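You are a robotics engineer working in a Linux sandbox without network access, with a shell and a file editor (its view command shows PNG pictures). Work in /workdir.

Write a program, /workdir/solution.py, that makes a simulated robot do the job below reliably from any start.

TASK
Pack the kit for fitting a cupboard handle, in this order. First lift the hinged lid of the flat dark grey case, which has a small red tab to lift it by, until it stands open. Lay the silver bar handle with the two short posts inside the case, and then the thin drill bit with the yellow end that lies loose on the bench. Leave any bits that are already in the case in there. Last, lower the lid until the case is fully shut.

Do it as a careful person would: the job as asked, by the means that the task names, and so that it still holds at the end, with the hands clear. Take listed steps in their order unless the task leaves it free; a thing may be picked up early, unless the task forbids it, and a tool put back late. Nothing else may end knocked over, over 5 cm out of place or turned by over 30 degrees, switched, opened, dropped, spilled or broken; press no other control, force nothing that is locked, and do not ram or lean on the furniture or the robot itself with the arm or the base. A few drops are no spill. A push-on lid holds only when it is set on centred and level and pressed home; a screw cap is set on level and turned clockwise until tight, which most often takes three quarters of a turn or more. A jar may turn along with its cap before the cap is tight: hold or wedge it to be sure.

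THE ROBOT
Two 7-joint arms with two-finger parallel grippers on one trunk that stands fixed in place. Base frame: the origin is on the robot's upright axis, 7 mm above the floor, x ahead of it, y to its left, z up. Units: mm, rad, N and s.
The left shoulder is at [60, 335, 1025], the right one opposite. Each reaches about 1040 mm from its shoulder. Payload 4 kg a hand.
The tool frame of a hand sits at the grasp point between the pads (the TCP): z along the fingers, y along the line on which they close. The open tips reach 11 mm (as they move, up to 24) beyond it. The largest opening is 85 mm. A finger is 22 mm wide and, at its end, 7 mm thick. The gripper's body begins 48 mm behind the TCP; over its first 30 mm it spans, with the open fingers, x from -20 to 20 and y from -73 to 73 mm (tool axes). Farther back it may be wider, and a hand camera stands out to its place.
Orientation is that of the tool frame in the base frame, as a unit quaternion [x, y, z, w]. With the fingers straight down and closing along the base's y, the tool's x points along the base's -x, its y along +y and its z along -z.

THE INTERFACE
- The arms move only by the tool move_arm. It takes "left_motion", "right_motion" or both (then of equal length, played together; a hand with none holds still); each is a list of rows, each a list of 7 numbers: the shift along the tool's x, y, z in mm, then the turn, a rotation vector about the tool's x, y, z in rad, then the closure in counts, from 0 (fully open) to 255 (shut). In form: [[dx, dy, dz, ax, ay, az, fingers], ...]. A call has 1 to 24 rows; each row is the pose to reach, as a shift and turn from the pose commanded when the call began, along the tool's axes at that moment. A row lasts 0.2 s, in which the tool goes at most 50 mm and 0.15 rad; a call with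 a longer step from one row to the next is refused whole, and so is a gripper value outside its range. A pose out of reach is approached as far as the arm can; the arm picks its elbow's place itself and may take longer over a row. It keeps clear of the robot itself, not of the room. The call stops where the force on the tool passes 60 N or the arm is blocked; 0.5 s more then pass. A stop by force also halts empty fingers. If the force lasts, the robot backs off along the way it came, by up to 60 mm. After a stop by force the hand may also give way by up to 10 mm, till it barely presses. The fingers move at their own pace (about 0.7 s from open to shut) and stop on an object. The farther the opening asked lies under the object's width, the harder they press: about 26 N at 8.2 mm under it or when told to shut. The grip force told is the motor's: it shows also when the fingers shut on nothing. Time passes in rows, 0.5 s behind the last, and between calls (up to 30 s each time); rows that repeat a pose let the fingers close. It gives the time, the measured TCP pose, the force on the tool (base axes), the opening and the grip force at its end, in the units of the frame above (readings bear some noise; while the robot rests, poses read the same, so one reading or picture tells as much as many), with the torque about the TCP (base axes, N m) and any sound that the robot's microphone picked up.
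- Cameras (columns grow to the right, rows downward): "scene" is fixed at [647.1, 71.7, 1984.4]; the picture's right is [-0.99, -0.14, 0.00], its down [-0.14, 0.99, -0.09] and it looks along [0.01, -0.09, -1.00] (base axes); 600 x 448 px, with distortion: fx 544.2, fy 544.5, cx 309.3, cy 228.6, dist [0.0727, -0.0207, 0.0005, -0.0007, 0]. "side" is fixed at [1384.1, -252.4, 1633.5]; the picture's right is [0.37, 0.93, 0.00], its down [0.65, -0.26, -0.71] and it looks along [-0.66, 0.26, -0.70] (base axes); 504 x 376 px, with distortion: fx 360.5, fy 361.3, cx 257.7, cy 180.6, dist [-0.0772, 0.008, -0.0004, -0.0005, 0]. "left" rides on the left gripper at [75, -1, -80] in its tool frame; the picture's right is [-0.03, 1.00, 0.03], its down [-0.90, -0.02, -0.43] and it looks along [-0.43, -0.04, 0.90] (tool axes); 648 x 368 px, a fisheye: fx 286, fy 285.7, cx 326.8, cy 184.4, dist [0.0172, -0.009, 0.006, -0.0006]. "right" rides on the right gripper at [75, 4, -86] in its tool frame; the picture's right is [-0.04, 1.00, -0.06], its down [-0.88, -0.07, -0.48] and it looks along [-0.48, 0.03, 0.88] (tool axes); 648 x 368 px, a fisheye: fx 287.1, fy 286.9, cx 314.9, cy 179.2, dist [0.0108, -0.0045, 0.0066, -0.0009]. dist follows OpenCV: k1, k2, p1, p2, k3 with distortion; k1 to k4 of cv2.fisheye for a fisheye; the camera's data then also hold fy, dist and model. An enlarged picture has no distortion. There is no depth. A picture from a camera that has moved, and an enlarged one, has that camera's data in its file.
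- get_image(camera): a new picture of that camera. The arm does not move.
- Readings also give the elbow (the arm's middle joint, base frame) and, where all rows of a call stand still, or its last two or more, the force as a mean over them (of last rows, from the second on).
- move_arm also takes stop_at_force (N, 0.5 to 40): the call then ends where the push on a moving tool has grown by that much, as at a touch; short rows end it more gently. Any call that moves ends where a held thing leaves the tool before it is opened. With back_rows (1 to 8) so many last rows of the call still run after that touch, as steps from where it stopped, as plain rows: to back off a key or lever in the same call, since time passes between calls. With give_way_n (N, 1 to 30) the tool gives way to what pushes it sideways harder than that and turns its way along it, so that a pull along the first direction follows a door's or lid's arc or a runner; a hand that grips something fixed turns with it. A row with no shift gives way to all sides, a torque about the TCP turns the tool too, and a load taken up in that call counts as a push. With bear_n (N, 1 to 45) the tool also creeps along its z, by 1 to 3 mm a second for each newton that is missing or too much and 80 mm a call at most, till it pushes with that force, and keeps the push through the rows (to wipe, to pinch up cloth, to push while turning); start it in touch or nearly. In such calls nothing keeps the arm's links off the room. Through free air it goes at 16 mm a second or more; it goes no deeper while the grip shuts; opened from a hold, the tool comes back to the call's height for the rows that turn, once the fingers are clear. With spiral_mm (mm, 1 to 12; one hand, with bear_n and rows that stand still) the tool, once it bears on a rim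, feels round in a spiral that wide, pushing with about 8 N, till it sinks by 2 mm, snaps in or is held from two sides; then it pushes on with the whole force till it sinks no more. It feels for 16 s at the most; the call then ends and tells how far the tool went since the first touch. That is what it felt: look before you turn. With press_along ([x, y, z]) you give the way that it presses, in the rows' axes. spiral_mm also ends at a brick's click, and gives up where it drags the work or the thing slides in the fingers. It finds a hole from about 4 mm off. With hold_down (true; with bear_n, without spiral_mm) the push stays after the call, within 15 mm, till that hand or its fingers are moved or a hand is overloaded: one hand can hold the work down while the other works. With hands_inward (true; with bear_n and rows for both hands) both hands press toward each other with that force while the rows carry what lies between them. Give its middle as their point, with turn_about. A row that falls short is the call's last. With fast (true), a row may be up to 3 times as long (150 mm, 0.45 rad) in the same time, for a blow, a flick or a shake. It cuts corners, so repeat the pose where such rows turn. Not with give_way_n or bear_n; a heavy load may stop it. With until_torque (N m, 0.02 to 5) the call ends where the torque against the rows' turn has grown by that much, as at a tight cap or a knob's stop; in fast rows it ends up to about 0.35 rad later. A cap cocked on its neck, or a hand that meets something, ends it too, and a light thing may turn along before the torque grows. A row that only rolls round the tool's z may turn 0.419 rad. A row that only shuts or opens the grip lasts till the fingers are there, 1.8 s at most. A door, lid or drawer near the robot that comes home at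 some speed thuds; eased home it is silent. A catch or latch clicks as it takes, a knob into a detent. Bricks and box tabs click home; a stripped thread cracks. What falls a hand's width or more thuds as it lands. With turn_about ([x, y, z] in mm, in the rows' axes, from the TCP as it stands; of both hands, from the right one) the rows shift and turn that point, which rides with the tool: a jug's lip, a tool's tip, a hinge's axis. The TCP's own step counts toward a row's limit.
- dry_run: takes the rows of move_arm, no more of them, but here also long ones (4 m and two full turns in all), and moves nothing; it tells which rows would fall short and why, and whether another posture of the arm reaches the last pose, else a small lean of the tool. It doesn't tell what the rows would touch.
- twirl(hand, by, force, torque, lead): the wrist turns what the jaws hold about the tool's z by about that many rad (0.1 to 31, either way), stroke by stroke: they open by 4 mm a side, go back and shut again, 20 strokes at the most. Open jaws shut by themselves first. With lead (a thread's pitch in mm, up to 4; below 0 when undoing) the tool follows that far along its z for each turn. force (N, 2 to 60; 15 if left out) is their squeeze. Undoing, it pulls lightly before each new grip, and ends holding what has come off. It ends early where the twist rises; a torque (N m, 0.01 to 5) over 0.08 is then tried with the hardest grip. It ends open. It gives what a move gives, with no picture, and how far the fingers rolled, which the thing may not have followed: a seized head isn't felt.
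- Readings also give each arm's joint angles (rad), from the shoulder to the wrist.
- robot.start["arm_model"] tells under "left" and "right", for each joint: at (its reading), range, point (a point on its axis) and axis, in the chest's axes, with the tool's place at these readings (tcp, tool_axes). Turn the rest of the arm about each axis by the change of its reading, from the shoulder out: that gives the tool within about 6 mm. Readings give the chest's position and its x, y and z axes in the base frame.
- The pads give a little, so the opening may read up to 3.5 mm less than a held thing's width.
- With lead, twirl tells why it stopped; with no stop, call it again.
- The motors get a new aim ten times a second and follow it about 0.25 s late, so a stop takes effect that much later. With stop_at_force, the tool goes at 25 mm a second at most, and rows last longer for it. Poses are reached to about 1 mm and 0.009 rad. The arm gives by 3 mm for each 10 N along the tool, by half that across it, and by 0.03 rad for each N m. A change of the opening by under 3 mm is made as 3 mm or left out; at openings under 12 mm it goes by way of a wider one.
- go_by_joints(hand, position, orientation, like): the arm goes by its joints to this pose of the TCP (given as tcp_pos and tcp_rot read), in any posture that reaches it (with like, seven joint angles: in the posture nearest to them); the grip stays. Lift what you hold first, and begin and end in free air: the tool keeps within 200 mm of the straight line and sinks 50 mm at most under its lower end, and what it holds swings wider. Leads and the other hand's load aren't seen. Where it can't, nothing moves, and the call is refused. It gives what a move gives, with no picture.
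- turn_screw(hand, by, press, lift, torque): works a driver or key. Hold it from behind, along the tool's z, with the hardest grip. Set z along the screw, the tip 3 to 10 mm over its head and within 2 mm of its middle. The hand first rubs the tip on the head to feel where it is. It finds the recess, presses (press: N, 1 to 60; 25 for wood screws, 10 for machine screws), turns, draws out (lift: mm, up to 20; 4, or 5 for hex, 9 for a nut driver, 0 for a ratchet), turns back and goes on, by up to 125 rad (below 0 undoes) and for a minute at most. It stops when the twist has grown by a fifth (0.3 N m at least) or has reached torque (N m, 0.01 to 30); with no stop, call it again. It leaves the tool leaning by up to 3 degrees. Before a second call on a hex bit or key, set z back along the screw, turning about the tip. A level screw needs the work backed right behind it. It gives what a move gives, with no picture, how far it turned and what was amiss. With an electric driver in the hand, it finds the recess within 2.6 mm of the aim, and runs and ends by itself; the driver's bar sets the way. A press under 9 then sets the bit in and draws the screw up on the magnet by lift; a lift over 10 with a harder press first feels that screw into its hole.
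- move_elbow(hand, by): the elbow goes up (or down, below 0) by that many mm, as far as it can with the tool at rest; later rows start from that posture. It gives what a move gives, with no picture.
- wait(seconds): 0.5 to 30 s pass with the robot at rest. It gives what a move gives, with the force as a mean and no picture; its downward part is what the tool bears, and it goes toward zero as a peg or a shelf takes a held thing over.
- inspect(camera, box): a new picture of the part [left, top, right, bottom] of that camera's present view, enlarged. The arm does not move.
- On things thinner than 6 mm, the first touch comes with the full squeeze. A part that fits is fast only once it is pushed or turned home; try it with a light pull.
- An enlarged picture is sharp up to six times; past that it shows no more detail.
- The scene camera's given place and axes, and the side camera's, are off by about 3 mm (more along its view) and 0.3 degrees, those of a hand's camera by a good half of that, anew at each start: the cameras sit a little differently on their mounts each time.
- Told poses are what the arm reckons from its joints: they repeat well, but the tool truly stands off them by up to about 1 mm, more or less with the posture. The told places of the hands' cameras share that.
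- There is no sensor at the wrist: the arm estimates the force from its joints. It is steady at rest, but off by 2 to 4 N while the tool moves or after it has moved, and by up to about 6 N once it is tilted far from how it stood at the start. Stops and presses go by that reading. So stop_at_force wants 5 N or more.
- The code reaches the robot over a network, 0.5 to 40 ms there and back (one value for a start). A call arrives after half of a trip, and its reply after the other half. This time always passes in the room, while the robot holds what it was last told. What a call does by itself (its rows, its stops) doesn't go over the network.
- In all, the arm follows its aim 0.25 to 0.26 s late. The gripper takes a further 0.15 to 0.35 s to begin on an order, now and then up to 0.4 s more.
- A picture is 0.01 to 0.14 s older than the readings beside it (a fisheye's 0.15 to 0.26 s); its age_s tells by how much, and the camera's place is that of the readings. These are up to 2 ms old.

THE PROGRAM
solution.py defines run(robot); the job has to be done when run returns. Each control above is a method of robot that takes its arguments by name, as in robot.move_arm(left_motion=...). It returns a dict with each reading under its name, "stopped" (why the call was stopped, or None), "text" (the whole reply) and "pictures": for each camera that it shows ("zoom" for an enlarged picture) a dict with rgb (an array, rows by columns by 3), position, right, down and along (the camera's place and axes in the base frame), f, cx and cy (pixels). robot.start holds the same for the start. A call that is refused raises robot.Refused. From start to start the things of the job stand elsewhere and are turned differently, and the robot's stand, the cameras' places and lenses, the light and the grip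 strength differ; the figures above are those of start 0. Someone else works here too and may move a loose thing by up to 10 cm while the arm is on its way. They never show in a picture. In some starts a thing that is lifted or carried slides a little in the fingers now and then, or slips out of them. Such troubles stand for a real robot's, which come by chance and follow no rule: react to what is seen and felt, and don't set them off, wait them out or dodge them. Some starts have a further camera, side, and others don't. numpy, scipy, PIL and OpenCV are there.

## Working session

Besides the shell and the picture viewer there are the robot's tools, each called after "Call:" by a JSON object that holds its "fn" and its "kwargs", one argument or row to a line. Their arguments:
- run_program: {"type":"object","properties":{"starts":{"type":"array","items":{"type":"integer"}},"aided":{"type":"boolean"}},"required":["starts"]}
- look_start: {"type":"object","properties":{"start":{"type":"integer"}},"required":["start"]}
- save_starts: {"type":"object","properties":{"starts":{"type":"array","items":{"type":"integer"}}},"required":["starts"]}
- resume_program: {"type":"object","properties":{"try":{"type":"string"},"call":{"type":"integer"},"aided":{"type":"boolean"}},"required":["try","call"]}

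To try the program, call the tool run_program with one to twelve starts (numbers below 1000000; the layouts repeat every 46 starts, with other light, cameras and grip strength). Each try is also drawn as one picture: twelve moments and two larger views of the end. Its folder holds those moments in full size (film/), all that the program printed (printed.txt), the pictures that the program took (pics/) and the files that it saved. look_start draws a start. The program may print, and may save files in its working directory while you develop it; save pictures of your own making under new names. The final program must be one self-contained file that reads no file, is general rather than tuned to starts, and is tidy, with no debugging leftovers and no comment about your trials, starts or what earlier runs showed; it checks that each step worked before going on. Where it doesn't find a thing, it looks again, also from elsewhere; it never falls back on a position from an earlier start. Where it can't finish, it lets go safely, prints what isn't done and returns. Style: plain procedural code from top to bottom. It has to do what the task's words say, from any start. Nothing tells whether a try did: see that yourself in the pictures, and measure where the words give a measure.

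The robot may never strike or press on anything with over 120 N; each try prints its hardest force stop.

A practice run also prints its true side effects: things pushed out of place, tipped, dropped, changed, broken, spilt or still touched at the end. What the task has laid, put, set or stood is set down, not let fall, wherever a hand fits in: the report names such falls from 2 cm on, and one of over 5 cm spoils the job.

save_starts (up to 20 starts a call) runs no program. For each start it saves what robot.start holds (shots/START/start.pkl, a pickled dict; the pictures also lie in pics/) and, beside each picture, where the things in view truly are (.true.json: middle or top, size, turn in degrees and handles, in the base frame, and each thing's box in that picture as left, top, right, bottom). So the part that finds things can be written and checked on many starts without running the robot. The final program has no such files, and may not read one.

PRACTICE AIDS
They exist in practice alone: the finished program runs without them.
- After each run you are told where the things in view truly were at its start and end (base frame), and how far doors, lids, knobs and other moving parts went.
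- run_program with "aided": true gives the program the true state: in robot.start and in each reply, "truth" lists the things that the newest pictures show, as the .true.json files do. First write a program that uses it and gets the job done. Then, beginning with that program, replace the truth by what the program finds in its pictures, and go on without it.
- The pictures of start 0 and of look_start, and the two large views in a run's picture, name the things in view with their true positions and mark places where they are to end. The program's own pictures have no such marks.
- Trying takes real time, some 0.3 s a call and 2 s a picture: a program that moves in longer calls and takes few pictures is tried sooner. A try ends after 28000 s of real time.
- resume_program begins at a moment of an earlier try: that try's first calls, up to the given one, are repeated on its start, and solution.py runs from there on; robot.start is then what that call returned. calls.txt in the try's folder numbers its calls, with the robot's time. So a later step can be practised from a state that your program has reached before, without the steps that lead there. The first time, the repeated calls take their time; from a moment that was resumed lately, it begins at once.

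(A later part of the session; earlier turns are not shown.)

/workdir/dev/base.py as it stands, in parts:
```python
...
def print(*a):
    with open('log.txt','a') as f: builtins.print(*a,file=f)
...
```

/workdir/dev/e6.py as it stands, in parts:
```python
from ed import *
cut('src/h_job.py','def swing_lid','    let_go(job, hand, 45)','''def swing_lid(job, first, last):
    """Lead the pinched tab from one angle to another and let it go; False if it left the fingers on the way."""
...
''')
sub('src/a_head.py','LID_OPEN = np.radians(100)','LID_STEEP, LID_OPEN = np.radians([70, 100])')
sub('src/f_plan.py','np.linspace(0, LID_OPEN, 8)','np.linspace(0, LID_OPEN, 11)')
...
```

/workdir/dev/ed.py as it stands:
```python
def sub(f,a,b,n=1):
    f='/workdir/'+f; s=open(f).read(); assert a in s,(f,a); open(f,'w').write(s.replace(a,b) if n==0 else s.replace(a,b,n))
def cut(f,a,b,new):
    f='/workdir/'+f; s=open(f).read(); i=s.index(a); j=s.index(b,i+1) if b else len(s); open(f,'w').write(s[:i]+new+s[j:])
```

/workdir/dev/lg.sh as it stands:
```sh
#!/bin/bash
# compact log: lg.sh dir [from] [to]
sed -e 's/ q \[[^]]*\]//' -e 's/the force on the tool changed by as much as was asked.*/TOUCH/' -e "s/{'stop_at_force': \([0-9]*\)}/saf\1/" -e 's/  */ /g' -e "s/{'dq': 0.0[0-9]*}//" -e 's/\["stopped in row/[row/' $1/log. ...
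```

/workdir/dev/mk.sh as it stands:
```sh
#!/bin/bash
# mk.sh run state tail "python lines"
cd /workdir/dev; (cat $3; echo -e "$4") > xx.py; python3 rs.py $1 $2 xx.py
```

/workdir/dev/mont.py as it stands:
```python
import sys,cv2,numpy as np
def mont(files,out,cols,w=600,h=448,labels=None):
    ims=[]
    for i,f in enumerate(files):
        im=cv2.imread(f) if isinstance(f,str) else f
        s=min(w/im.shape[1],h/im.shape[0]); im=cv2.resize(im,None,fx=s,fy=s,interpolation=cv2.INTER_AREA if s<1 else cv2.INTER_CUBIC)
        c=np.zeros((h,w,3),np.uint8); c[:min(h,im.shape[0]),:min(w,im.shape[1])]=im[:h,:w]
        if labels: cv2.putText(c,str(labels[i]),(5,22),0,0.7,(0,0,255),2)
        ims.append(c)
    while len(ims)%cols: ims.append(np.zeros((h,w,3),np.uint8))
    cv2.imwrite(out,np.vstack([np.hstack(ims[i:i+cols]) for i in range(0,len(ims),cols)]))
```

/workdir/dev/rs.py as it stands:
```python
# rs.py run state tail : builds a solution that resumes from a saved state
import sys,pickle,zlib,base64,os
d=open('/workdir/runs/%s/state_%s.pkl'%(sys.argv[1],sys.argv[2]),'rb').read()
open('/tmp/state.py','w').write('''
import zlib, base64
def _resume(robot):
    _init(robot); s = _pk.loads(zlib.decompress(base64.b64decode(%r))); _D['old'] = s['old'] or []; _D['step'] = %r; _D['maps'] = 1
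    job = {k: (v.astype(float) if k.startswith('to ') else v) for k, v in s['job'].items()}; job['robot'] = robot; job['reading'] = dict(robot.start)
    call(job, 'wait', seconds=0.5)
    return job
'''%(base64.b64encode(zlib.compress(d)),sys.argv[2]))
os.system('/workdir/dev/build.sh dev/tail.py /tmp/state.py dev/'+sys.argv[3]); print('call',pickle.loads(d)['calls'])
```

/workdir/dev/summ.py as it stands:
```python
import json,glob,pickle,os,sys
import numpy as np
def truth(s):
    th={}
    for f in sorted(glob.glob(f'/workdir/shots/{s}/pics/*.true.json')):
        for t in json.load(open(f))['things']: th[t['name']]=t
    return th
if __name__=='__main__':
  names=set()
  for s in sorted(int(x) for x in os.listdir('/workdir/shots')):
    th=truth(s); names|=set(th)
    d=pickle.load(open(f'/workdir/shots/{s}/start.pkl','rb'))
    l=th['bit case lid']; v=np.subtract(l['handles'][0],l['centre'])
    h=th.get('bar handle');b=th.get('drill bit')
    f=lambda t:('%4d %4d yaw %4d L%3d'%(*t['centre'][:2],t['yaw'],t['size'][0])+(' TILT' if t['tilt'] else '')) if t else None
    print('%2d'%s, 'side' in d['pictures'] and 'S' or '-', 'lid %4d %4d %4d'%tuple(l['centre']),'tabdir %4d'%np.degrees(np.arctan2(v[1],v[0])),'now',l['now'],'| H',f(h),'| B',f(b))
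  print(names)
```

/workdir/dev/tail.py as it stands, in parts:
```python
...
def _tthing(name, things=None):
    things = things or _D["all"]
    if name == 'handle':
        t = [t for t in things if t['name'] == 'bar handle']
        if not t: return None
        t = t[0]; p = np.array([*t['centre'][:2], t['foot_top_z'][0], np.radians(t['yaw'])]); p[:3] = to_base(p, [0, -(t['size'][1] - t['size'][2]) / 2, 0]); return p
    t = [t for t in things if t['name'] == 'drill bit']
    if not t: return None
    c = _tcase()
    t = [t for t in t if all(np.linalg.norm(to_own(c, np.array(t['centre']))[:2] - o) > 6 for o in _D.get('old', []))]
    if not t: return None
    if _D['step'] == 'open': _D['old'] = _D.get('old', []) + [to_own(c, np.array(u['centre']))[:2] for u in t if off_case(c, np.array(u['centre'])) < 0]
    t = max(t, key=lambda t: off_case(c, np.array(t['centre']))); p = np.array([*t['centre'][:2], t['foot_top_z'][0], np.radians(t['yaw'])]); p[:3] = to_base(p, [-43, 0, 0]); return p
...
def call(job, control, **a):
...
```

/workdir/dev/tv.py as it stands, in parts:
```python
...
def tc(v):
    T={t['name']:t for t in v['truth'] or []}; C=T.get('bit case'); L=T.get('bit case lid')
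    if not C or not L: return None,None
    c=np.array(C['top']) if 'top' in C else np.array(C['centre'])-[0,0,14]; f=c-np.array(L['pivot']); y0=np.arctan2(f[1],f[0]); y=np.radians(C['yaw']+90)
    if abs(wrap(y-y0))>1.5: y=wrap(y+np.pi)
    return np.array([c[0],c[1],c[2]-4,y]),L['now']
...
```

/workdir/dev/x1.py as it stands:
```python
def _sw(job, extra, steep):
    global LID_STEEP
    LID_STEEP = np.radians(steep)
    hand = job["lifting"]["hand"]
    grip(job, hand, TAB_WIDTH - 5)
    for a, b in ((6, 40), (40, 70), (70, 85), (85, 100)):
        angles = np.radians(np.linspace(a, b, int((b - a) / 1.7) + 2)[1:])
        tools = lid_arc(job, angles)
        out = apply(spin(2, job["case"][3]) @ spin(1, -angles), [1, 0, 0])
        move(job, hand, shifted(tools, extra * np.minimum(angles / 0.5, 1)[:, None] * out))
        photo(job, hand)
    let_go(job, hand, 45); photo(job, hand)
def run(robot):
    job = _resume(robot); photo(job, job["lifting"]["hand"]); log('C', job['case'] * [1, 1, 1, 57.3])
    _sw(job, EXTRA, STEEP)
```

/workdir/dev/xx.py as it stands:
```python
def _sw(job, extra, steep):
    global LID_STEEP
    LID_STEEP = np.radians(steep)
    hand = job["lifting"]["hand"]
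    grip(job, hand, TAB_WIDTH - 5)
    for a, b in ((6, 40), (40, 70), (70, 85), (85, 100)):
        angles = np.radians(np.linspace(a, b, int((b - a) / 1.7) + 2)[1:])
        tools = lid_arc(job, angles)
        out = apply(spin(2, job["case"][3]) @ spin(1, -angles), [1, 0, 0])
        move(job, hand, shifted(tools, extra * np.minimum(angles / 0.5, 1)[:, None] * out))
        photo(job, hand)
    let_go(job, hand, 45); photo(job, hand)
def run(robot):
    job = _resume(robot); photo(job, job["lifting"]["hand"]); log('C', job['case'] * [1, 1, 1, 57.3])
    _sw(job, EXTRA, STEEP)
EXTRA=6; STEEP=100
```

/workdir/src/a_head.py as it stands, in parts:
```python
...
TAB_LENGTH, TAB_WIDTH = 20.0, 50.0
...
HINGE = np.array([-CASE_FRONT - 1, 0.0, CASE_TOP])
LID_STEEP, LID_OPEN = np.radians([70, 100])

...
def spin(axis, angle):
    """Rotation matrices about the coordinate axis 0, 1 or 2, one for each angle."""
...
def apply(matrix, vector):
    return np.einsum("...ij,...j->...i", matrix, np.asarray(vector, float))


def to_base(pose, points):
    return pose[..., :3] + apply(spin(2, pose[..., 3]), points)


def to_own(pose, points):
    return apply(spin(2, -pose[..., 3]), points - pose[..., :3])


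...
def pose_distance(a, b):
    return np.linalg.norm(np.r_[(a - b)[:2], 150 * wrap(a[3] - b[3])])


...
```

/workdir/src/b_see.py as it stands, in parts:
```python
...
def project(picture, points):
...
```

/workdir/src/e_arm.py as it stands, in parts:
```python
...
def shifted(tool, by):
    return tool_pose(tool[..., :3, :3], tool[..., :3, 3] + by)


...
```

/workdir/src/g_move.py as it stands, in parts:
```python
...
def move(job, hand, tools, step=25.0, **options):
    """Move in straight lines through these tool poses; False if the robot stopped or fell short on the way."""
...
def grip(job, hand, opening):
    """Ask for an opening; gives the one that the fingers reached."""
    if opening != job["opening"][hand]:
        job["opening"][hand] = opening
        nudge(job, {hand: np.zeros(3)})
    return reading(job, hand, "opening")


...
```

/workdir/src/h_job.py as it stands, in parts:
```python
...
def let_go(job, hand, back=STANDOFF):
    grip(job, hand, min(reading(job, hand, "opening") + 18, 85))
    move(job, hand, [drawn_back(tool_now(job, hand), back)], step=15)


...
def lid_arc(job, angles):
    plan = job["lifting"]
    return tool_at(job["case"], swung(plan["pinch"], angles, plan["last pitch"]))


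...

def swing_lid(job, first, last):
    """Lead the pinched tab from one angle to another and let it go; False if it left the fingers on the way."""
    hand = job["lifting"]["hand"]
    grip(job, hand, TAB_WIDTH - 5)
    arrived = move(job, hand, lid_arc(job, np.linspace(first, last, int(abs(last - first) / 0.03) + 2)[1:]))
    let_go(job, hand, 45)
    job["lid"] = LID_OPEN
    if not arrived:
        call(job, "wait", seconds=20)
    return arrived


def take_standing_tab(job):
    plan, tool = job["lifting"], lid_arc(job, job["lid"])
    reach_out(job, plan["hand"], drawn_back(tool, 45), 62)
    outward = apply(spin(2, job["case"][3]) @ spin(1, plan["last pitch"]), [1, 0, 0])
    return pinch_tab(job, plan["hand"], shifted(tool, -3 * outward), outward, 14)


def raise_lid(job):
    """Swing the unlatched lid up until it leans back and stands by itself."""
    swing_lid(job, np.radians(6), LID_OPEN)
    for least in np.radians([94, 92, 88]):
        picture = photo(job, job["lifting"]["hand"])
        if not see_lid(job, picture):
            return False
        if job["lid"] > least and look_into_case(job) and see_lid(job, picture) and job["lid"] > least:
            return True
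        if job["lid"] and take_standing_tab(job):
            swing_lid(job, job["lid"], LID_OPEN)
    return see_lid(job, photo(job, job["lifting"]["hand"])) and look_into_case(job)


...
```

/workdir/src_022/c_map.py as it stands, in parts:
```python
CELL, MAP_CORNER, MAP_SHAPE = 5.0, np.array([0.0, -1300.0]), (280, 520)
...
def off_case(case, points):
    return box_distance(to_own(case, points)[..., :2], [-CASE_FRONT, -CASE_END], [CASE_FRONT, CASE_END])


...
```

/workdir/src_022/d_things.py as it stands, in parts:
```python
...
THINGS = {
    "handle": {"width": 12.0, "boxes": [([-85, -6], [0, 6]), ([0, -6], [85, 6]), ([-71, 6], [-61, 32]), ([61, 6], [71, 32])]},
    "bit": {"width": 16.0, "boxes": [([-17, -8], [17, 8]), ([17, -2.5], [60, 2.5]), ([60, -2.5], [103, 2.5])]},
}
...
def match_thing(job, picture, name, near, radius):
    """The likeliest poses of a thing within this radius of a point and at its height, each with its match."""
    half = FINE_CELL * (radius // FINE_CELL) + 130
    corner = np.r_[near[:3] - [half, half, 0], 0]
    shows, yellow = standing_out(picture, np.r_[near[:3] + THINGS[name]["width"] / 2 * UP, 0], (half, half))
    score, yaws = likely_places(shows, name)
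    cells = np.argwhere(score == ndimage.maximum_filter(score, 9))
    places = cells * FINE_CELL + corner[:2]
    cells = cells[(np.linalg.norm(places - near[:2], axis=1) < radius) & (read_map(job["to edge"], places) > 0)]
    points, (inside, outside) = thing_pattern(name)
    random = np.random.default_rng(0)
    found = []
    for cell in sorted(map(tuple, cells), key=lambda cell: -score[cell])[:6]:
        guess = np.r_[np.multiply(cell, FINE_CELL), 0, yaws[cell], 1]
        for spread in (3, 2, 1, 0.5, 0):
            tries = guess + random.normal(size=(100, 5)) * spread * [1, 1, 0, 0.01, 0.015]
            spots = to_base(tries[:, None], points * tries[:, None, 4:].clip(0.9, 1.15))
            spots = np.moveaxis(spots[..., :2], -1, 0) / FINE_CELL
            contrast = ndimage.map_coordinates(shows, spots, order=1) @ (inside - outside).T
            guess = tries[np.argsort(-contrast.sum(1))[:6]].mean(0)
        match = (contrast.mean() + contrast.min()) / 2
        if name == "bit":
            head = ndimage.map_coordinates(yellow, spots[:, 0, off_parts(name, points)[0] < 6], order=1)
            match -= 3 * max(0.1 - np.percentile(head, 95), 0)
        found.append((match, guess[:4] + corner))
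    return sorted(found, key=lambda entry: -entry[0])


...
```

```bash
cd /workdir; W=80 dev/lg.sh $(ls -dt runs/* | head -1); dev/mk.sh 027_start26 raise x1.py "EXTRA=6; STEEP=100"
```

```text
 PIC 1 left T case [551. 270. 851. -96.] lid 6.9 H [ 629.1 -150.4 851. 17. ] B [
C [550.4 270. 850.7 -96.6]
 3 move l n1 t113 [540.7 180.8 926.1] F [-2.2 -0.5 0.2] w 50.1 24.1 
 4 move l n21 t118 [ 543.1 206.7 1017.5] F [-0.5 -1.9 -0.5] w 50.1 23.7 
 PIC 2 left T case [550. 262. 851. -97.] lid 38.5 H [ 629.1 -150.4 851. 17. ] B 
 6 move l n18 t122 [ 551.1 279.5 1074.2] F [-1.3 -2.4 2.3] w 50.1 23.8 
 PIC 3 left T case [550. 264. 851. -96.] lid 69.0 H [ 629.1 -150.4 851. 17. ] B 
 8 move l n9 t124 [ 556.3 322.7 1086.3] F [-4.2 -2.9 4.4] w 50.1 24.4 
 PIC 4 left T case [550. 265. 851. -96.] lid 83.9 H [ 629.1 -150.4 851. 17. ] B 
 10 move l n9 t127 [ 561.8 370.7 1086.2] F [-4.1 -1.5 8. ] w 50.1 23.9 
 PIC 5 left T case [550. 265. 851. -96.] lid 100.0 H [ 629.1 -150.4 851. 17. ] B
 12 move l n1 t129 [ 561.8 371.1 1086.2] F [-2.1 -2.2 1.1] w 68.4 0.1 
 13 move l n3 t130 [ 565.4 394.6 1119.8] F [-3.5 -0.9 -0.7] w 68.4 0.0 
 PIC 6 left T case [550. 265. 851. -96.] lid 100.0 H [ 629.1 -150.4 851. 17. ] B
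1558 solution.py
call 53
```

Call:
{"fn": "resume_program", "kwargs": {
  "try": "027_start26",
  "call": 53,
  "aided": true
}}

```text
start 26: the program ran to its end; ended at 135 s after 14 calls; force stops 0; side effects: bit case was pushed out of place; picture: runs/031_start26/film.png
truly, at the start (base frame, mm): bit case lid middle [551.0, 269.0, 889.0], turned to -0.0 degrees (shut 0.0, open 100.0); bar handle middle [840.0, -131.0, 855.0], turned -66.0 degrees; bit case top [551.0, 267.0, 853.0], turned 180.0 degrees; drill bit middle [492.0, -135.0, 857.0], turned 124.0 degrees; bit case middle [551.0, 267.0, 867.0], turned 180.0 degrees
truly, at the end (base frame, mm): bit case lid middle [493.0, 205.0, 976.0], turned to 98.9 degrees (shut 0.0, open 100.0); bar handle middle [840.0, -131.0, 855.0], turned -66.0 degrees; bit case top [528.0, 123.0, 853.0], turned 23.0 degrees; drill bit middle [492.0, -135.0, 857.0], turned 124.0 degrees; drill bit middle [517.0, 174.0, 861.0], turned 23.0 degrees; drill bit middle [512.0, 134.0, 861.0], turned 23.0 degrees; bit case middle [528.0, 123.0, 867.0], turned 23.0 degrees; drill bit middle [544.0, 111.0, 860.0], turned 23.0 degrees; try square middle [801.0, 443.0, 855.0], turned 77.0 degrees
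truly, parts that move: bit case lid turns from 0 (shut) to 100 (open) degrees: -0 at the start, -0 to 98.9 on the way, 98.9 at the end
```

```bash
cd /workdir; W=80 dev/lg.sh $(ls -dt runs/* | head -1)
```

```text
 PIC 1 left T case [528. 124. 849. -66.] lid 7.2 H [ 827.7 -136.5 849. -66. ] B 
C [526.6 125.4 848.9 -66.5]
 3 move l n1 t118 [563.6 42.9 923.3] F [-3.9 -1. -1.6] w 50.2 16.9 
 4 move l n21 t123 [ 551.1 68.7 1015.1] F [-2.6 -2.1 -2.6] w 50.2 16.8 
 PIC 2 left T case [529. 119. 849. -66.] lid 38.9 H [ 827.7 -136.5 849. -66. ] B
 6 move l n18 t127 [ 523.5 132.4 1069.5] F [-1.5 -3.7 0.5] w 50.2 16.3 
 PIC 3 left T case [528. 122. 849. -67.] lid 67.9 H [ 827.7 -136.5 849. -66. ] B
 8 move l n9 t130 [ 506. 173.9 1082.8] F [-2.9 -3. 2.5] w 49.8 16.4 
 PIC 4 left T case [528. 122. 849. -67.] lid 83.7 H [ 827.7 -136.5 849. -66. ] B
 10 move l n9 t132 [ 488.5 215. 1083.2] F [-2.6 1. 6.6] w 50.2 17.5 
 PIC 5 left T case [528. 122. 849. -67.] lid 98.8 H [ 827.7 -136.5 849. -66. ] B
 12 move l n1 t134 [ 488.2 215.5 1083.3] F [-3.3 -0.1 0.9] w 68.4 0.1 
 13 move l n3 t135 [ 477.8 237. 1115.4] F [-2.6 -1.1 0. ] w 68.4 0.1 
 PIC 6 left T case [528. 123. 849. -67.] lid 98.9 H [ 827.7 -136.5 849. -66. ] B
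```

```bash
cd /workdir; dev/mk.sh 027_start26 raise x1.py "EXTRA=7; STEEP=80"
```

```text
1558 solution.py
call 53
```

Call:
{"fn": "resume_program", "kwargs": {
  "try": "027_start26",
  "call": 53,
  "aided": true
}}

```text
start 26: the program ran to its end; ended at 135 s after 14 calls; force stops 0; side effects: bit case was pushed out of place; picture: runs/032_start26/film.png
truly, at the start (base frame, mm): bit case lid middle [551.0, 269.0, 889.0], turned to -0.0 degrees (shut 0.0, open 100.0); bar handle middle [840.0, -131.0, 855.0], turned -66.0 degrees; bit case top [551.0, 267.0, 853.0], turned 180.0 degrees; drill bit middle [492.0, -135.0, 857.0], turned 124.0 degrees; bit case middle [551.0, 267.0, 867.0], turned 180.0 degrees
truly, at the end (base frame, mm): bit case lid middle [492.0, 206.0, 976.0], turned to 99.8 degrees (shut 0.0, open 100.0); bar handle middle [840.0, -131.0, 855.0], turned -66.0 degrees; bit case top [528.0, 123.0, 853.0], turned 23.0 degrees; drill bit middle [492.0, -135.0, 857.0], turned 124.0 degrees; drill bit middle [517.0, 174.0, 861.0], turned 24.0 degrees; drill bit middle [513.0, 134.0, 861.0], turned 24.0 degrees; bit case middle [528.0, 123.0, 867.0], turned 23.0 degrees; drill bit middle [545.0, 111.0, 860.0], turned 24.0 degrees; try square middle [801.0, 443.0, 855.0], turned 77.0 degrees
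truly, parts that move: bit case lid turns from 0 (shut) to 100 (open) degrees: -0 at the start, -0 to 99.8 on the way, 99.8 at the end
```

```bash
cd /workdir; W=80 dev/lg.sh $(ls -dt runs/* | head -1) | tail -n +5; dev/mk.sh 027_start23 raise x1.py "EXTRA=7; STEEP=80"
```

```text
 PIC 2 left T case [529. 120. 849. -66.] lid 38.1 H [ 827.7 -136.5 849. -66. ] B
 6 move l n18 t127 [ 525.6 127.9 1069.7] F [-1.2 -4.6 3.2] w 50.2 15.9 
 PIC 3 left T case [528. 122. 849. -66.] lid 68.5 H [ 827.7 -136.5 849. -66. ] B
 8 move l n9 t130 [ 507.9 168.9 1082.5] F [-2.1 -2.9 9.9] w 50.2 15.8 
 PIC 4 left T case [528. 122. 849. -66.] lid 84.1 H [ 827.7 -136.5 849. -66. ] B
 10 move l n9 t132 [ 487.1 216.8 1082.6] F [-3.7 -1.5 9.3] w 50.2 15.7 
 PIC 5 left T case [528. 122. 849. -66.] lid 99.8 H [ 827.7 -136.5 849. -66. ] B
 12 move l n1 t134 [ 487. 217.1 1082.5] F [-3.4 -1.8 0.5] w 68.0 0.1 
 13 move l n4 t135 [ 477.2 238.8 1114.3] F [-3.4 -2.3 -0.7] w 68.0 0.1 
 PIC 6 left T case [528. 123. 849. -67.] lid 99.8 H [ 827.7 -136.5 849. -66. ] B
1558 solution.py
call 52
```

Call:
{"fn": "resume_program", "kwargs": {
  "try": "027_start23",
  "call": 52,
  "aided": true
}}

```text
start 23: the program ran to its end; ended at 127 s after 14 calls; force stops 0; side effects: bit case was pushed out of place; picture: runs/033_start23/film.png
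truly, at the start (base frame, mm): bit case lid middle [756.0, 226.0, 886.0], turned to -0.0 degrees (shut 0.0, open 100.0); bar handle middle [668.0, -83.0, 853.0], turned 152.0 degrees; bit case top [757.0, 225.0, 850.0], turned -112.0 degrees; drill bit middle [524.0, -95.0, 854.0], turned -136.0 degrees
truly, at the end (base frame, mm): bit case lid middle [530.0, 292.0, 973.0], turned to 98.0 degrees (shut 0.0, open 100.0); bar handle middle [668.0, -83.0, 853.0], turned 152.0 degrees; bit case top [523.0, 204.0, 850.0], turned -4.0 degrees; drill bit middle [524.0, -95.0, 854.0], turned -136.0 degrees; drill bit middle [538.0, 255.0, 858.0], turned -4.0 degrees; drill bit middle [515.0, 222.0, 858.0], turned -4.0 degrees; bit case middle [523.0, 204.0, 864.0], turned -4.0 degrees; drill bit middle [533.0, 186.0, 857.0], turned -4.0 degrees; try square middle [847.0, 540.0, 852.0], turned 10.0 degrees
truly, parts that move: bit case lid turns from 0 (shut) to 100 (open) degrees: -0 at the start, -0 to 98 on the way, 98 at the end
```

```bash
cd /workdir; W=80 dev/lg.sh $(ls -dt runs/* | head -1) | tail -n +5
```

```text
 PIC 2 left T case [522. 197. 846. -95.] lid 38.1 H [674.1 -71.5 846. 152. ] B [
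 6 move l n18 t119 [ 522.3 205.6 1067.4] F [-1.2 -1.9 2.4] w 50.0 23.9 
 PIC 3 left T case [522. 203. 846. -94.] lid 67.5 H [674.1 -71.5 846. 152. ] B [
 8 move l n9 t121 [ 526.7 250.1 1080.8] F [-2.7 -1.6 8.8] w 50.0 23.5 
 PIC 4 left T case [523. 204. 846. -94.] lid 82.4 H [674.1 -71.5 846. 152. ] B [
 10 move l n9 t123 [ 531.1 301.4 1082.9] F [-1.3 -0.9 12.9] w 50.0 23.6 
 PIC 5 left T case [523. 204. 846. -94.] lid 97.7 H [674.1 -71.5 846. 152. ] B [
 12 move l n1 t126 [ 531.2 302.5 1082.6] F [-0.8 -1.4 -0.3] w 68.4 0.0 
 13 move l n4 t127 [ 533.8 325.1 1112.5] F [-1.2 0.1 -0.8] w 68.4 0.1 
 PIC 6 left T case [523. 204. 846. -94.] lid 98.0 H [674.1 -71.5 846. 152. ] B [
```

```bash
cd /workdir/dev; python3 - <<'E'
from ed import *
sub('src/a_head.py','np.radians([70, 100])','np.radians([80, 100])')
cut('src/h_job.py','def swing_lid','def take_standing_tab','''def swing_lid(job, first, last, pull=0):
    """Lead the pinched tab from one angle to another and let it go; False if it left the fingers on the way.

    A pull (mm) away from the hinge keeps the steep lid from shoving the light case along.
    """
    hand = job["lifting"]["hand"]
    angles = np.linspace(first, last, int(abs(last - first) / 0.03) + 2)[1:]
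    outward = apply(spin(2, job["case"][3]) @ spin(1, -angles), [1, 0, 0])
    grip(job, hand, TAB_WIDTH - 5)
    arrived = move(job, hand, shifted(lid_arc(job, angles), pull * np.minimum(2 * angles, 1)[:, None] * outward))
    let_go(job, hand, 45)
    job["lid"] = LID_OPEN
    if not arrived:
        call(job, "wait", seconds=20)
    return arrived


''')
sub('src/h_job.py','swing_lid(job, np.radians(6), LID_OPEN)','swing_lid(job, np.radians(6), LID_OPEN, pull=7)')
E
cat lib.py tv.py vw.py; df -h /workdir | tail -1; ls -d ../runs/* | wc -l
```

```text
import glob,pickle,sys,time,json
sys.path.insert(0,'/workdir/dev')
from mont import mont
from summ import truth
for _f in sorted(glob.glob('/workdir/src/[a-y]_*.py')): exec(compile(open(_f).read(),_f,'exec'))
def start(s): return pickle.load(open(f'/workdir/shots/{s}/start.pkl','rb'))
def true_case(T):
    L=T['bit case lid']; c=np.array(L['centre']); t=np.array(L['handles'][0]); p=np.array(L['pivot']); f=unit((t-p)*[1,1,0]); 
    return np.array([c[0],c[1],c[2]-40,np.arctan2(f[1],f[0])])
np.set_printoptions(precision=2,suppress=True,linewidth=200)
from lib import *
import glob, multiprocessing as mp
def tc(v):
    T={t['name']:t for t in v['truth'] or []}; C=T.get('bit case'); L=T.get('bit case lid')
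    if not C or not L: return None,None
    c=np.array(C['top']) if 'top' in C else np.array(C['centre'])-[0,0,14]; f=c-np.array(L['pivot']); y0=np.arctan2(f[1],f[0]); y=np.radians(C['yaw']+90)
    if abs(wrap(y-y0))>1.5: y=wrap(y+np.pi)
    return np.array([c[0],c[1],c[2]-4,y]),L['now']
def one(f):
    v=pickle.load(open(f,'rb')); c,lid=tc(v); p=v['picture']
    found=[e for l in np.radians([0,90,99]) for e in search_case(p,c[2:3],c[3]+0.2+np.radians(np.arange(-60,61,5)),l)]
    s='%s %s lid%.0f '%(f.split('runs/')[1][:-4].replace('start','').replace('view',''),v['camera'],lid)
    if not found: return s+'none'
    m,q,a=max(found,key=lambda e:e[0])
    bad=[round(e[0],2) for e in found if pose_distance(e[1],c)>25 or abs(np.degrees(e[2])-lid)>10]
    return s+'m%.2f d%.0f da%.0f %s'%(m,pose_distance(q,c),np.degrees(a)-lid,bad or '')
if __name__=='__main__':
    fs=[]; seen=set()
    for f in sorted(glob.glob('/workdir/runs/0*/view*.pkl')):
        v=pickle.load(open(f,'rb'))
        if 'camera' not in v: continue
        c,lid=tc(v); p=v['picture']
        if c is None or lid<60 or p['f']>900: continue
        k=(f.split('/')[3].split('_')[1],v['camera'],lid//5)
        if v['camera'] in HANDS and np.linalg.norm((p['position']-c[:3])[:2])<220: continue
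        if k not in seen: seen.add(k); fs.append(f)
    with mp.Pool(2) as P: print('; '.join(P.map(one,fs)))
import sys,pickle,cv2,numpy as np
from PIL import Image
ims=[]
for a in sys.argv[1:]:
    if not a.isdigit(): d='/workdir/runs/'+a.split('/')[-1]; continue
    ims.append(pickle.load(open(f'{d}/view{int(a):02d}.pkl','rb'))['picture']['rgb'])
H=max(i.shape[0] for i in ims); W=max(i.shape[1] for i in ims)
ims=[np.pad(i,((0,H-i.shape[0]),(0,W-i.shape[1]),(0,0))) for i in ims]
if len(ims)%2: ims.append(0*ims[0])
Image.fromarray(np.vstack([np.hstack(ims[i:i+2]) for i in range(0,len(ims),2)])).save('/workdir/dev/m0.png')
/dev/vda        252G  4.1G   78G   6% /
114
```

```bash
cd /workdir/dev; cat > tm.py <<'E'
from lib import *
import multiprocessing as mp
from tv import tc
src=open('/workdir/src/d_things.py').read()
exec(src.replace('found.append((match, guess[:4] + corner))','found.append((match, guess[:4] + corner, contrast[0], np.percentile(head, 95) if name == "bit" else 1))'))
def tthing(v,name,c):
    T=v['truth'] or []
    if name=='handle':
        t=[t for t in T if t['name']=='bar handle']
        if not t: return None
        t=t[0]; p=np.array([*t['centre'][:2],t['foot_top_z'][0],np.radians(t['yaw'])]); p[:3]=to_base(p,[0,-(t['size'][1]-t['size'][2])/2,0]); return p
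    t=[t for t in T if t['name']=='drill bit']
    if c is None: return None
    t=[t for t in t if off_case(c,np.array(t['centre']))>0 or to_own(c,np.array(t['centre']))[1]>40]
    if not t: return None
    t=t[0]; p=np.array([*t['centre'][:2],t['foot_top_z'][0],np.radians(t['yaw'])]); p[:3]=to_base(p,[-43,0,0]); return p
def one(f):
    cv2.setNumThreads(1)
    v=pickle.load(open(f,'rb')); c,lid=tc(v); p=v['picture']; out=[]
    if c is None: c=v['case']
    if v['camera'] not in ('left','right','zoom') or v['step'] not in ('survey','handle','bit'): return out
    job={'to edge':np.ones(MAP_SHAPE)}
    for name in THINGS:
        if v['step'] not in ('survey',name): continue
        t=tthing(v,name,c)
        if t is None: continue
        uv=project(p,t[:3])
        if not (0<uv[0]<p['rgb'].shape[1] and 0<uv[1]<p['rgb'].shape[0]): continue
        for m,q,con,y in match_thing(job,p,name,t,200):
            out.append((f.split('runs/')[1][:-4].replace('/view',' '),v['camera'],name,off_case(c,t[:3])<0,pose_distance(q,t),off_case(c,q[:3]),m,con,y))
    return out
if __name__=='__main__':
    fs=sorted(f for a in sys.argv[1:] for f in glob.glob('/workdir/runs/%s*/view*.pkl'%a))
    with mp.Pool(2) as P: R=sum(P.map(one,fs,4),[])
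    pickle.dump(R,open('tm.pkl','wb')); print(len(fs),len(R))
E
time OMP_NUM_THREADS=1 python3 tm.py 018 019 02
cat > tm2.py <<'E'
import pickle,numpy as np
np.set_printoptions(precision=2,suppress=True,linewidth=200)
R=pickle.load(open('tm.pkl','rb'))
V={'old':lambda c:(c.mean()+c.min())/2,'drop':lambda c:(np.r_[c[:-2],c[-2:].max()].min()+c.mean())/2,'second':lambda c:(np.sort(c)[:2].mean()+c.mean())/2}
for name in ('handle','bit'):
  for cam in ('hand','zoom'):
    for ins in (0,1):
      S=[r for r in R if r[2]==name and (r[1]=='zoom')==(cam=='zoom') and (r[5]<0)==ins]
      for k,f in V.items():
        sc=lambda r:f(r[7])-3*max(0.1-r[8],0)
        best={}
        for r in S:
            if r[4]<20: best[r[0]]=max(best.get(r[0],-9),sc(r))
        F=sorted([sc(r) for r in S if r[4]>60],reverse=True)
        if best: print(name,cam,'in' if ins else 'out',k,len(best),'true low',np.sort(list(best.values()))[:7],'false high',np.array(F[:5]))
E
python3 tm2.py
```

```text
1637 3948
handle hand out old 130 true low [0.21 0.25 0.28 0.29 0.32 0.32 0.37] false high [0.59 0.55 0.53 0.53 0.53]
handle hand out drop 130 true low [0.21 0.25 0.28 0.29 0.32 0.32 0.37] false high [0.59 0.55 0.53 0.53 0.53]
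handle hand out second 130 true low [0.22 0.32 0.33 0.43 0.43 0.45 0.46] false high [0.61 0.61 0.57 0.57 0.56]
handle hand in old 50 true low [0.3  0.31 0.33 0.38 0.44 0.45 0.49] false high [0.6  0.59 0.57 0.56 0.55]
handle hand in drop 50 true low [0.3  0.31 0.38 0.44 0.45 0.49 0.52] false high [0.6  0.59 0.57 0.56 0.55]
handle hand in second 50 true low [0.34 0.4  0.44 0.44 0.48 0.5  0.54] false high [0.62 0.62 0.61 0.59 0.59]
handle zoom out old 108 true low [0.24 0.24 0.25 0.25 0.25 0.25 0.27] false high [0.63 0.52 0.52 0.51 0.51]
handle zoom out drop 108 true low [0.24 0.24 0.25 0.25 0.25 0.25 0.27] false high [0.63 0.54 0.53 0.53 0.53]
handle zoom out second 108 true low [0.26 0.26 0.28 0.28 0.3  0.3  0.33] false high [0.63 0.59 0.59 0.59 0.59]
handle zoom in old 10 true low [0.32 0.32 0.32 0.33 0.33 0.34 0.35] false high [0.5  0.49 0.49 0.49 0.49]
handle zoom in drop 10 true low [0.32 0.32 0.32 0.33 0.33 0.34 0.35] false high [0.5  0.49 0.49 0.49 0.49]
handle zoom in second 10 true low [0.38 0.38 0.38 0.39 0.44 0.45 0.46] false high [0.51 0.51 0.51 0.51 0.51]
bit hand out old 57 true low [0.35 0.39 0.43 0.51 0.54 0.55 0.56] false high [0.65 0.59 0.58 0.56 0.55]
bit hand out drop 57 true low [0.35 0.39 0.43 0.51 0.54 0.56 0.64] false high [0.65 0.59 0.58 0.56 0.55]
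bit hand out second 57 true low [0.4  0.43 0.45 0.56 0.59 0.61 0.62] false high [0.65 0.65 0.58 0.58 0.56]
bit zoom out old 97 true low [0.28 0.36 0.36 0.36 0.36 0.36 0.48] false high [0.69 0.69 0.64 0.6  0.58]
bit zoom out drop 97 true low [0.28 0.36 0.36 0.36 0.36 0.36 0.49] false high [0.69 0.69 0.64 0.6  0.58]
bit zoom out second 97 true low [0.41 0.51 0.51 0.51 0.51 0.51 0.53] false high [0.7  0.7  0.66 0.61 0.58]
real	4m0.459s
user	7m45.458s
sys	0m8.891s
```

```bash
cd /workdir/dev; cat > tm3.py <<'E'
import pickle,numpy as np
np.set_printoptions(precision=2,suppress=True,linewidth=200)
R=pickle.load(open('tm.pkl','rb'))
best={}
for r in R:
    k=(r[0],r[2])
    if r[4]<20 and (k not in best or r[6]>best[k][6]): best[k]=r
seen=set()
for r in sorted(best.values(),key=lambda r:r[6]):
    k=(r[0].split()[0][4:],r[1]=='zoom',r[2],r[3])
    if r[6]<0.55 and k not in seen and r[1]!='zoom': seen.add(k); print('T',r[0],r[1],r[2],'in' if r[3] else '','%.2f'%r[6],r[7],'%.2f'%r[8])
seen=set()
for r in sorted([r for r in R if r[4]>60],key=lambda r:-r[6]):
    k=(r[0].split()[0][4:],r[1]=='zoom',r[2])
    if r[6]>0.52 and k not in seen: seen.add(k); print('F',r[0],r[1],r[2],'d%.0f off%.0f'%(r[4],r[5]),'%.2f'%r[6],r[7],'%.2f'%r[8], 'true %.2f'%best.get((r[0],r[2]),[0]*7)[6])
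E
python3 tm3.py
```

```text
T 018_start40 14 left handle  0.21 [0.05 0.66 0.   0.65 0.19 0.96] 1.00
T 024_start15 16 left handle  0.25 [0.82 0.26 0.69 0.   0.9  0.37] 1.00
T 023_start11 32 right handle  0.28 [ 0.55  0.76 -0.03  0.88  0.61  0.78] 1.00
T 018_start17 14 right handle in 0.30 [ 0.8   0.73  0.41 -0.02  0.97  0.8 ] 1.00
T 018_start38 19 left handle in 0.31 [0.59 0.69 0.17 0.07 0.91 0.92] 1.00
T 018_start14 16 right handle  0.32 [0.43 0.23 0.86 0.18 0.56 0.42] 1.00
T 022_start27 22 right handle in 0.33 [0.63 0.8  0.87 0.71 0.   0.86] 1.00
T 023_start24 45 right bit  0.35 [0.56 0.72 0.28 0.86 0.71] 0.07
T 023_start24 13 right handle  0.39 [0.52 0.23 0.82 0.54 0.54 0.69] 1.00
T 022_start2 13 right handle in 0.44 [0.31 0.55 0.82 0.44 0.31 0.91] 1.00
T 018_start14 20 left handle in 0.45 [0.57 0.48 0.7  0.28 0.74 0.94] 1.00
T 023_start12 12 right handle  0.45 [0.86 0.72 0.86 0.85 0.97 0.17] 1.00
T 025_start18 14 right handle  0.46 [0.85 0.25 0.85 0.47 0.93 0.59] 1.00
T 022_start85 14 left handle in 0.49 [0.49 0.62 0.32 0.77 0.93 0.87] 1.00
T 025_start25 12 right handle  0.50 [0.87 0.78 0.82 0.83 0.97 0.25] 1.00
T 023_start11 40 left handle in 0.52 [0.79 0.78 0.3  0.73 0.92 0.93] 1.00
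T 022_start17 14 left handle  0.54 [0.42 0.82 0.47 0.93 0.44 0.9 ] 1.00
T 022_start27 13 right handle  0.54 [0.36 0.84 0.72 0.85 0.67 0.95] 1.00
T 022_start30 17 left bit  0.55 [0.85 0.85 0.88 0.99 0.59] 0.05
F 025_start26 19 left bit d489 off-31 0.88 [0.88 0.87 0.9  0.89 0.97] 0.11 true 0.00
F 023_start3 17 right bit d490 off-30 0.81 [0.96 0.77 0.76 0.97 0.86] 0.12 true 0.00
F 022_start0 19 right bit d460 off-29 0.80 [0.95 0.81 0.76 0.96 0.88] 0.10 true 0.00
F 022_start43 20 left bit d489 off-28 0.77 [0.91 0.91 0.93 0.96 0.98] 0.05 true 0.00
F 023_start10 15 left bit d488 off-31 0.72 [0.87 0.9  0.9  0.94 0.96] 0.04 true 0.00
F 023_start24 45 right bit d194 off-27 0.70 [0.64 0.73 0.77 0.76 0.96] 0.10 true 0.35
F 024_start15 07 zoom bit d414 off196 0.69 [0.79 0.68 0.71 0.95 0.98] 0.08 true 0.85
F 023_start4 15 left bit d490 off-29 0.68 [0.88 0.88 0.92 0.89 0.97] 0.03 true 0.00
F 022_start27 25 left bit d489 off-29 0.67 [0.87 0.91 0.93 0.96 0.97] 0.02 true 0.00
F 023_start7 15 left bit d489 off-28 0.67 [0.88 0.91 0.92 0.97 0.97] 0.02 true 0.00
F 025_start20 14 left bit d292 off306 0.65 [0.91 0.81 0.78 0.97 0.96] 0.04 true 0.82
F 025_start13 19 left bit d490 off-25 0.64 [0.83 0.89 0.9  0.94 0.96] 0.02 true 0.00
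F 022_start6 07 zoom bit d241 off98 0.64 [0.76 0.68 0.77 0.85 0.96] 0.07 true 0.91
F 022_start9 18 left bit d488 off-28 0.64 [0.9  0.91 0.92 0.96 0.96] 0.01 true 0.00
F 025_start24 45 zoom handle d249 off56 0.63 [0.58 0.75 0.59 0.68 0.68 0.79] 1.00 true 0.00
F 025_start22 15 right bit d489 off-26 0.63 [0.96 0.74 0.72 0.98 0.82] 0.05 true 0.00
F 025_start21 07 zoom bit d211 off6 0.60 [0.66 0.75 0.67 0.97 0.8 ] 0.06 true 0.87
F 023_start11 40 left handle d275 off-1 0.60 [0.68 0.62 0.52 0.75 0.76 0.74] 1.00 true 0.52
F 024_start18 19 left handle d286 off3 0.59 [0.69 0.51 0.57 0.69 0.92 0.7 ] 1.00 true 0.65
F 022_start17 18 left bit d240 off107 0.59 [0.52 0.75 0.77 0.83 0.94] 0.08 true 0.00
F 023_start8 17 left bit d490 off-24 0.59 [0.87 0.91 0.92 0.94 0.98] -0.00 true 0.00
F 023_start5 15 right handle d264 off-0 0.59 [0.54 0.61 0.75 0.61 0.53 0.81] 1.00 true 0.73
F 023_start2 15 right bit d490 off-29 0.58 [0.95 0.74 0.74 0.97 0.84] 0.03 true 0.00
F 022_start85 18 left bit d489 off-29 0.58 [0.85 0.93 0.94 0.96 0.97] -0.00 true 0.00
F 022_start40 15 left bit d219 off117 0.58 [0.51 0.5  0.51 0.95 0.86] 0.30 true 0.81
F 023_start4 07 zoom bit d265 off117 0.58 [0.78 0.77 0.8  0.97 0.99] 0.02 true 0.74
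F 022_start0 16 right handle d291 off-0 0.57 [0.71 0.47 0.64 0.66 0.92 0.66] 1.00 true 0.70
F 018_start14 20 left handle d475 off-16 0.56 [0.77 0.66 0.53 0.42 0.95 0.91] 1.00 true 0.45
F 024_start11 22 right bit d453 off-28 0.55 [0.95 0.79 0.75 0.98 0.86] 0.01 true 0.00
F 022_start6 14 right handle d284 off-0 0.55 [0.44 0.55 0.84 0.46 0.7  0.96] 1.00 true 0.73
F 024_start16 14 left handle d244 off323 0.55 [0.47 0.51 0.58 0.57 0.81 0.86] 1.00 true 0.62
F 022_start85 14 left handle d473 off-9 0.55 [0.64 0.58 0.55 0.47 0.79 0.77] 1.00 true 0.49
F 022_start27 22 right handle d287 off-2 0.54 [0.5  0.53 0.63 0.46 0.65 0.88] 1.00 true 0.33
F 024_start16 17 left bit d490 off-29 0.54 [0.85 0.89 0.89 0.96 0.96] -0.01 true 0.00
F 024_start13 20 right handle d256 off1 0.53 [0.68 0.43 0.62 0.49 0.94 0.69] 1.00 true 0.78
F 025_start19 07 zoom bit d188 off312 0.53 [0.71 0.88 0.8  0.96 0.86] 0.02 true 0.88
F 024_start15 20 right handle d282 off3 0.53 [0.41 0.57 0.83 0.44 0.66 0.95] 1.00 true 0.69
F 023_start7 13 right handle d276 off-2 0.52 [0.54 0.6  0.69 0.41 0.73 0.88] 1.00 true 0.79
F 022_start27 07 zoom bit d164 off196 0.52 [0.8  0.69 0.78 0.99 0.99] 0.02 true 0.86
```

```bash
cd /workdir/dev; python3 vw.py 018_start40 14 024_start15 16 023_start11 32 018_start14 16 023_start24 13 025_start18 14 023_start5 15 023_start8 17
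```

```text
(no output)
```

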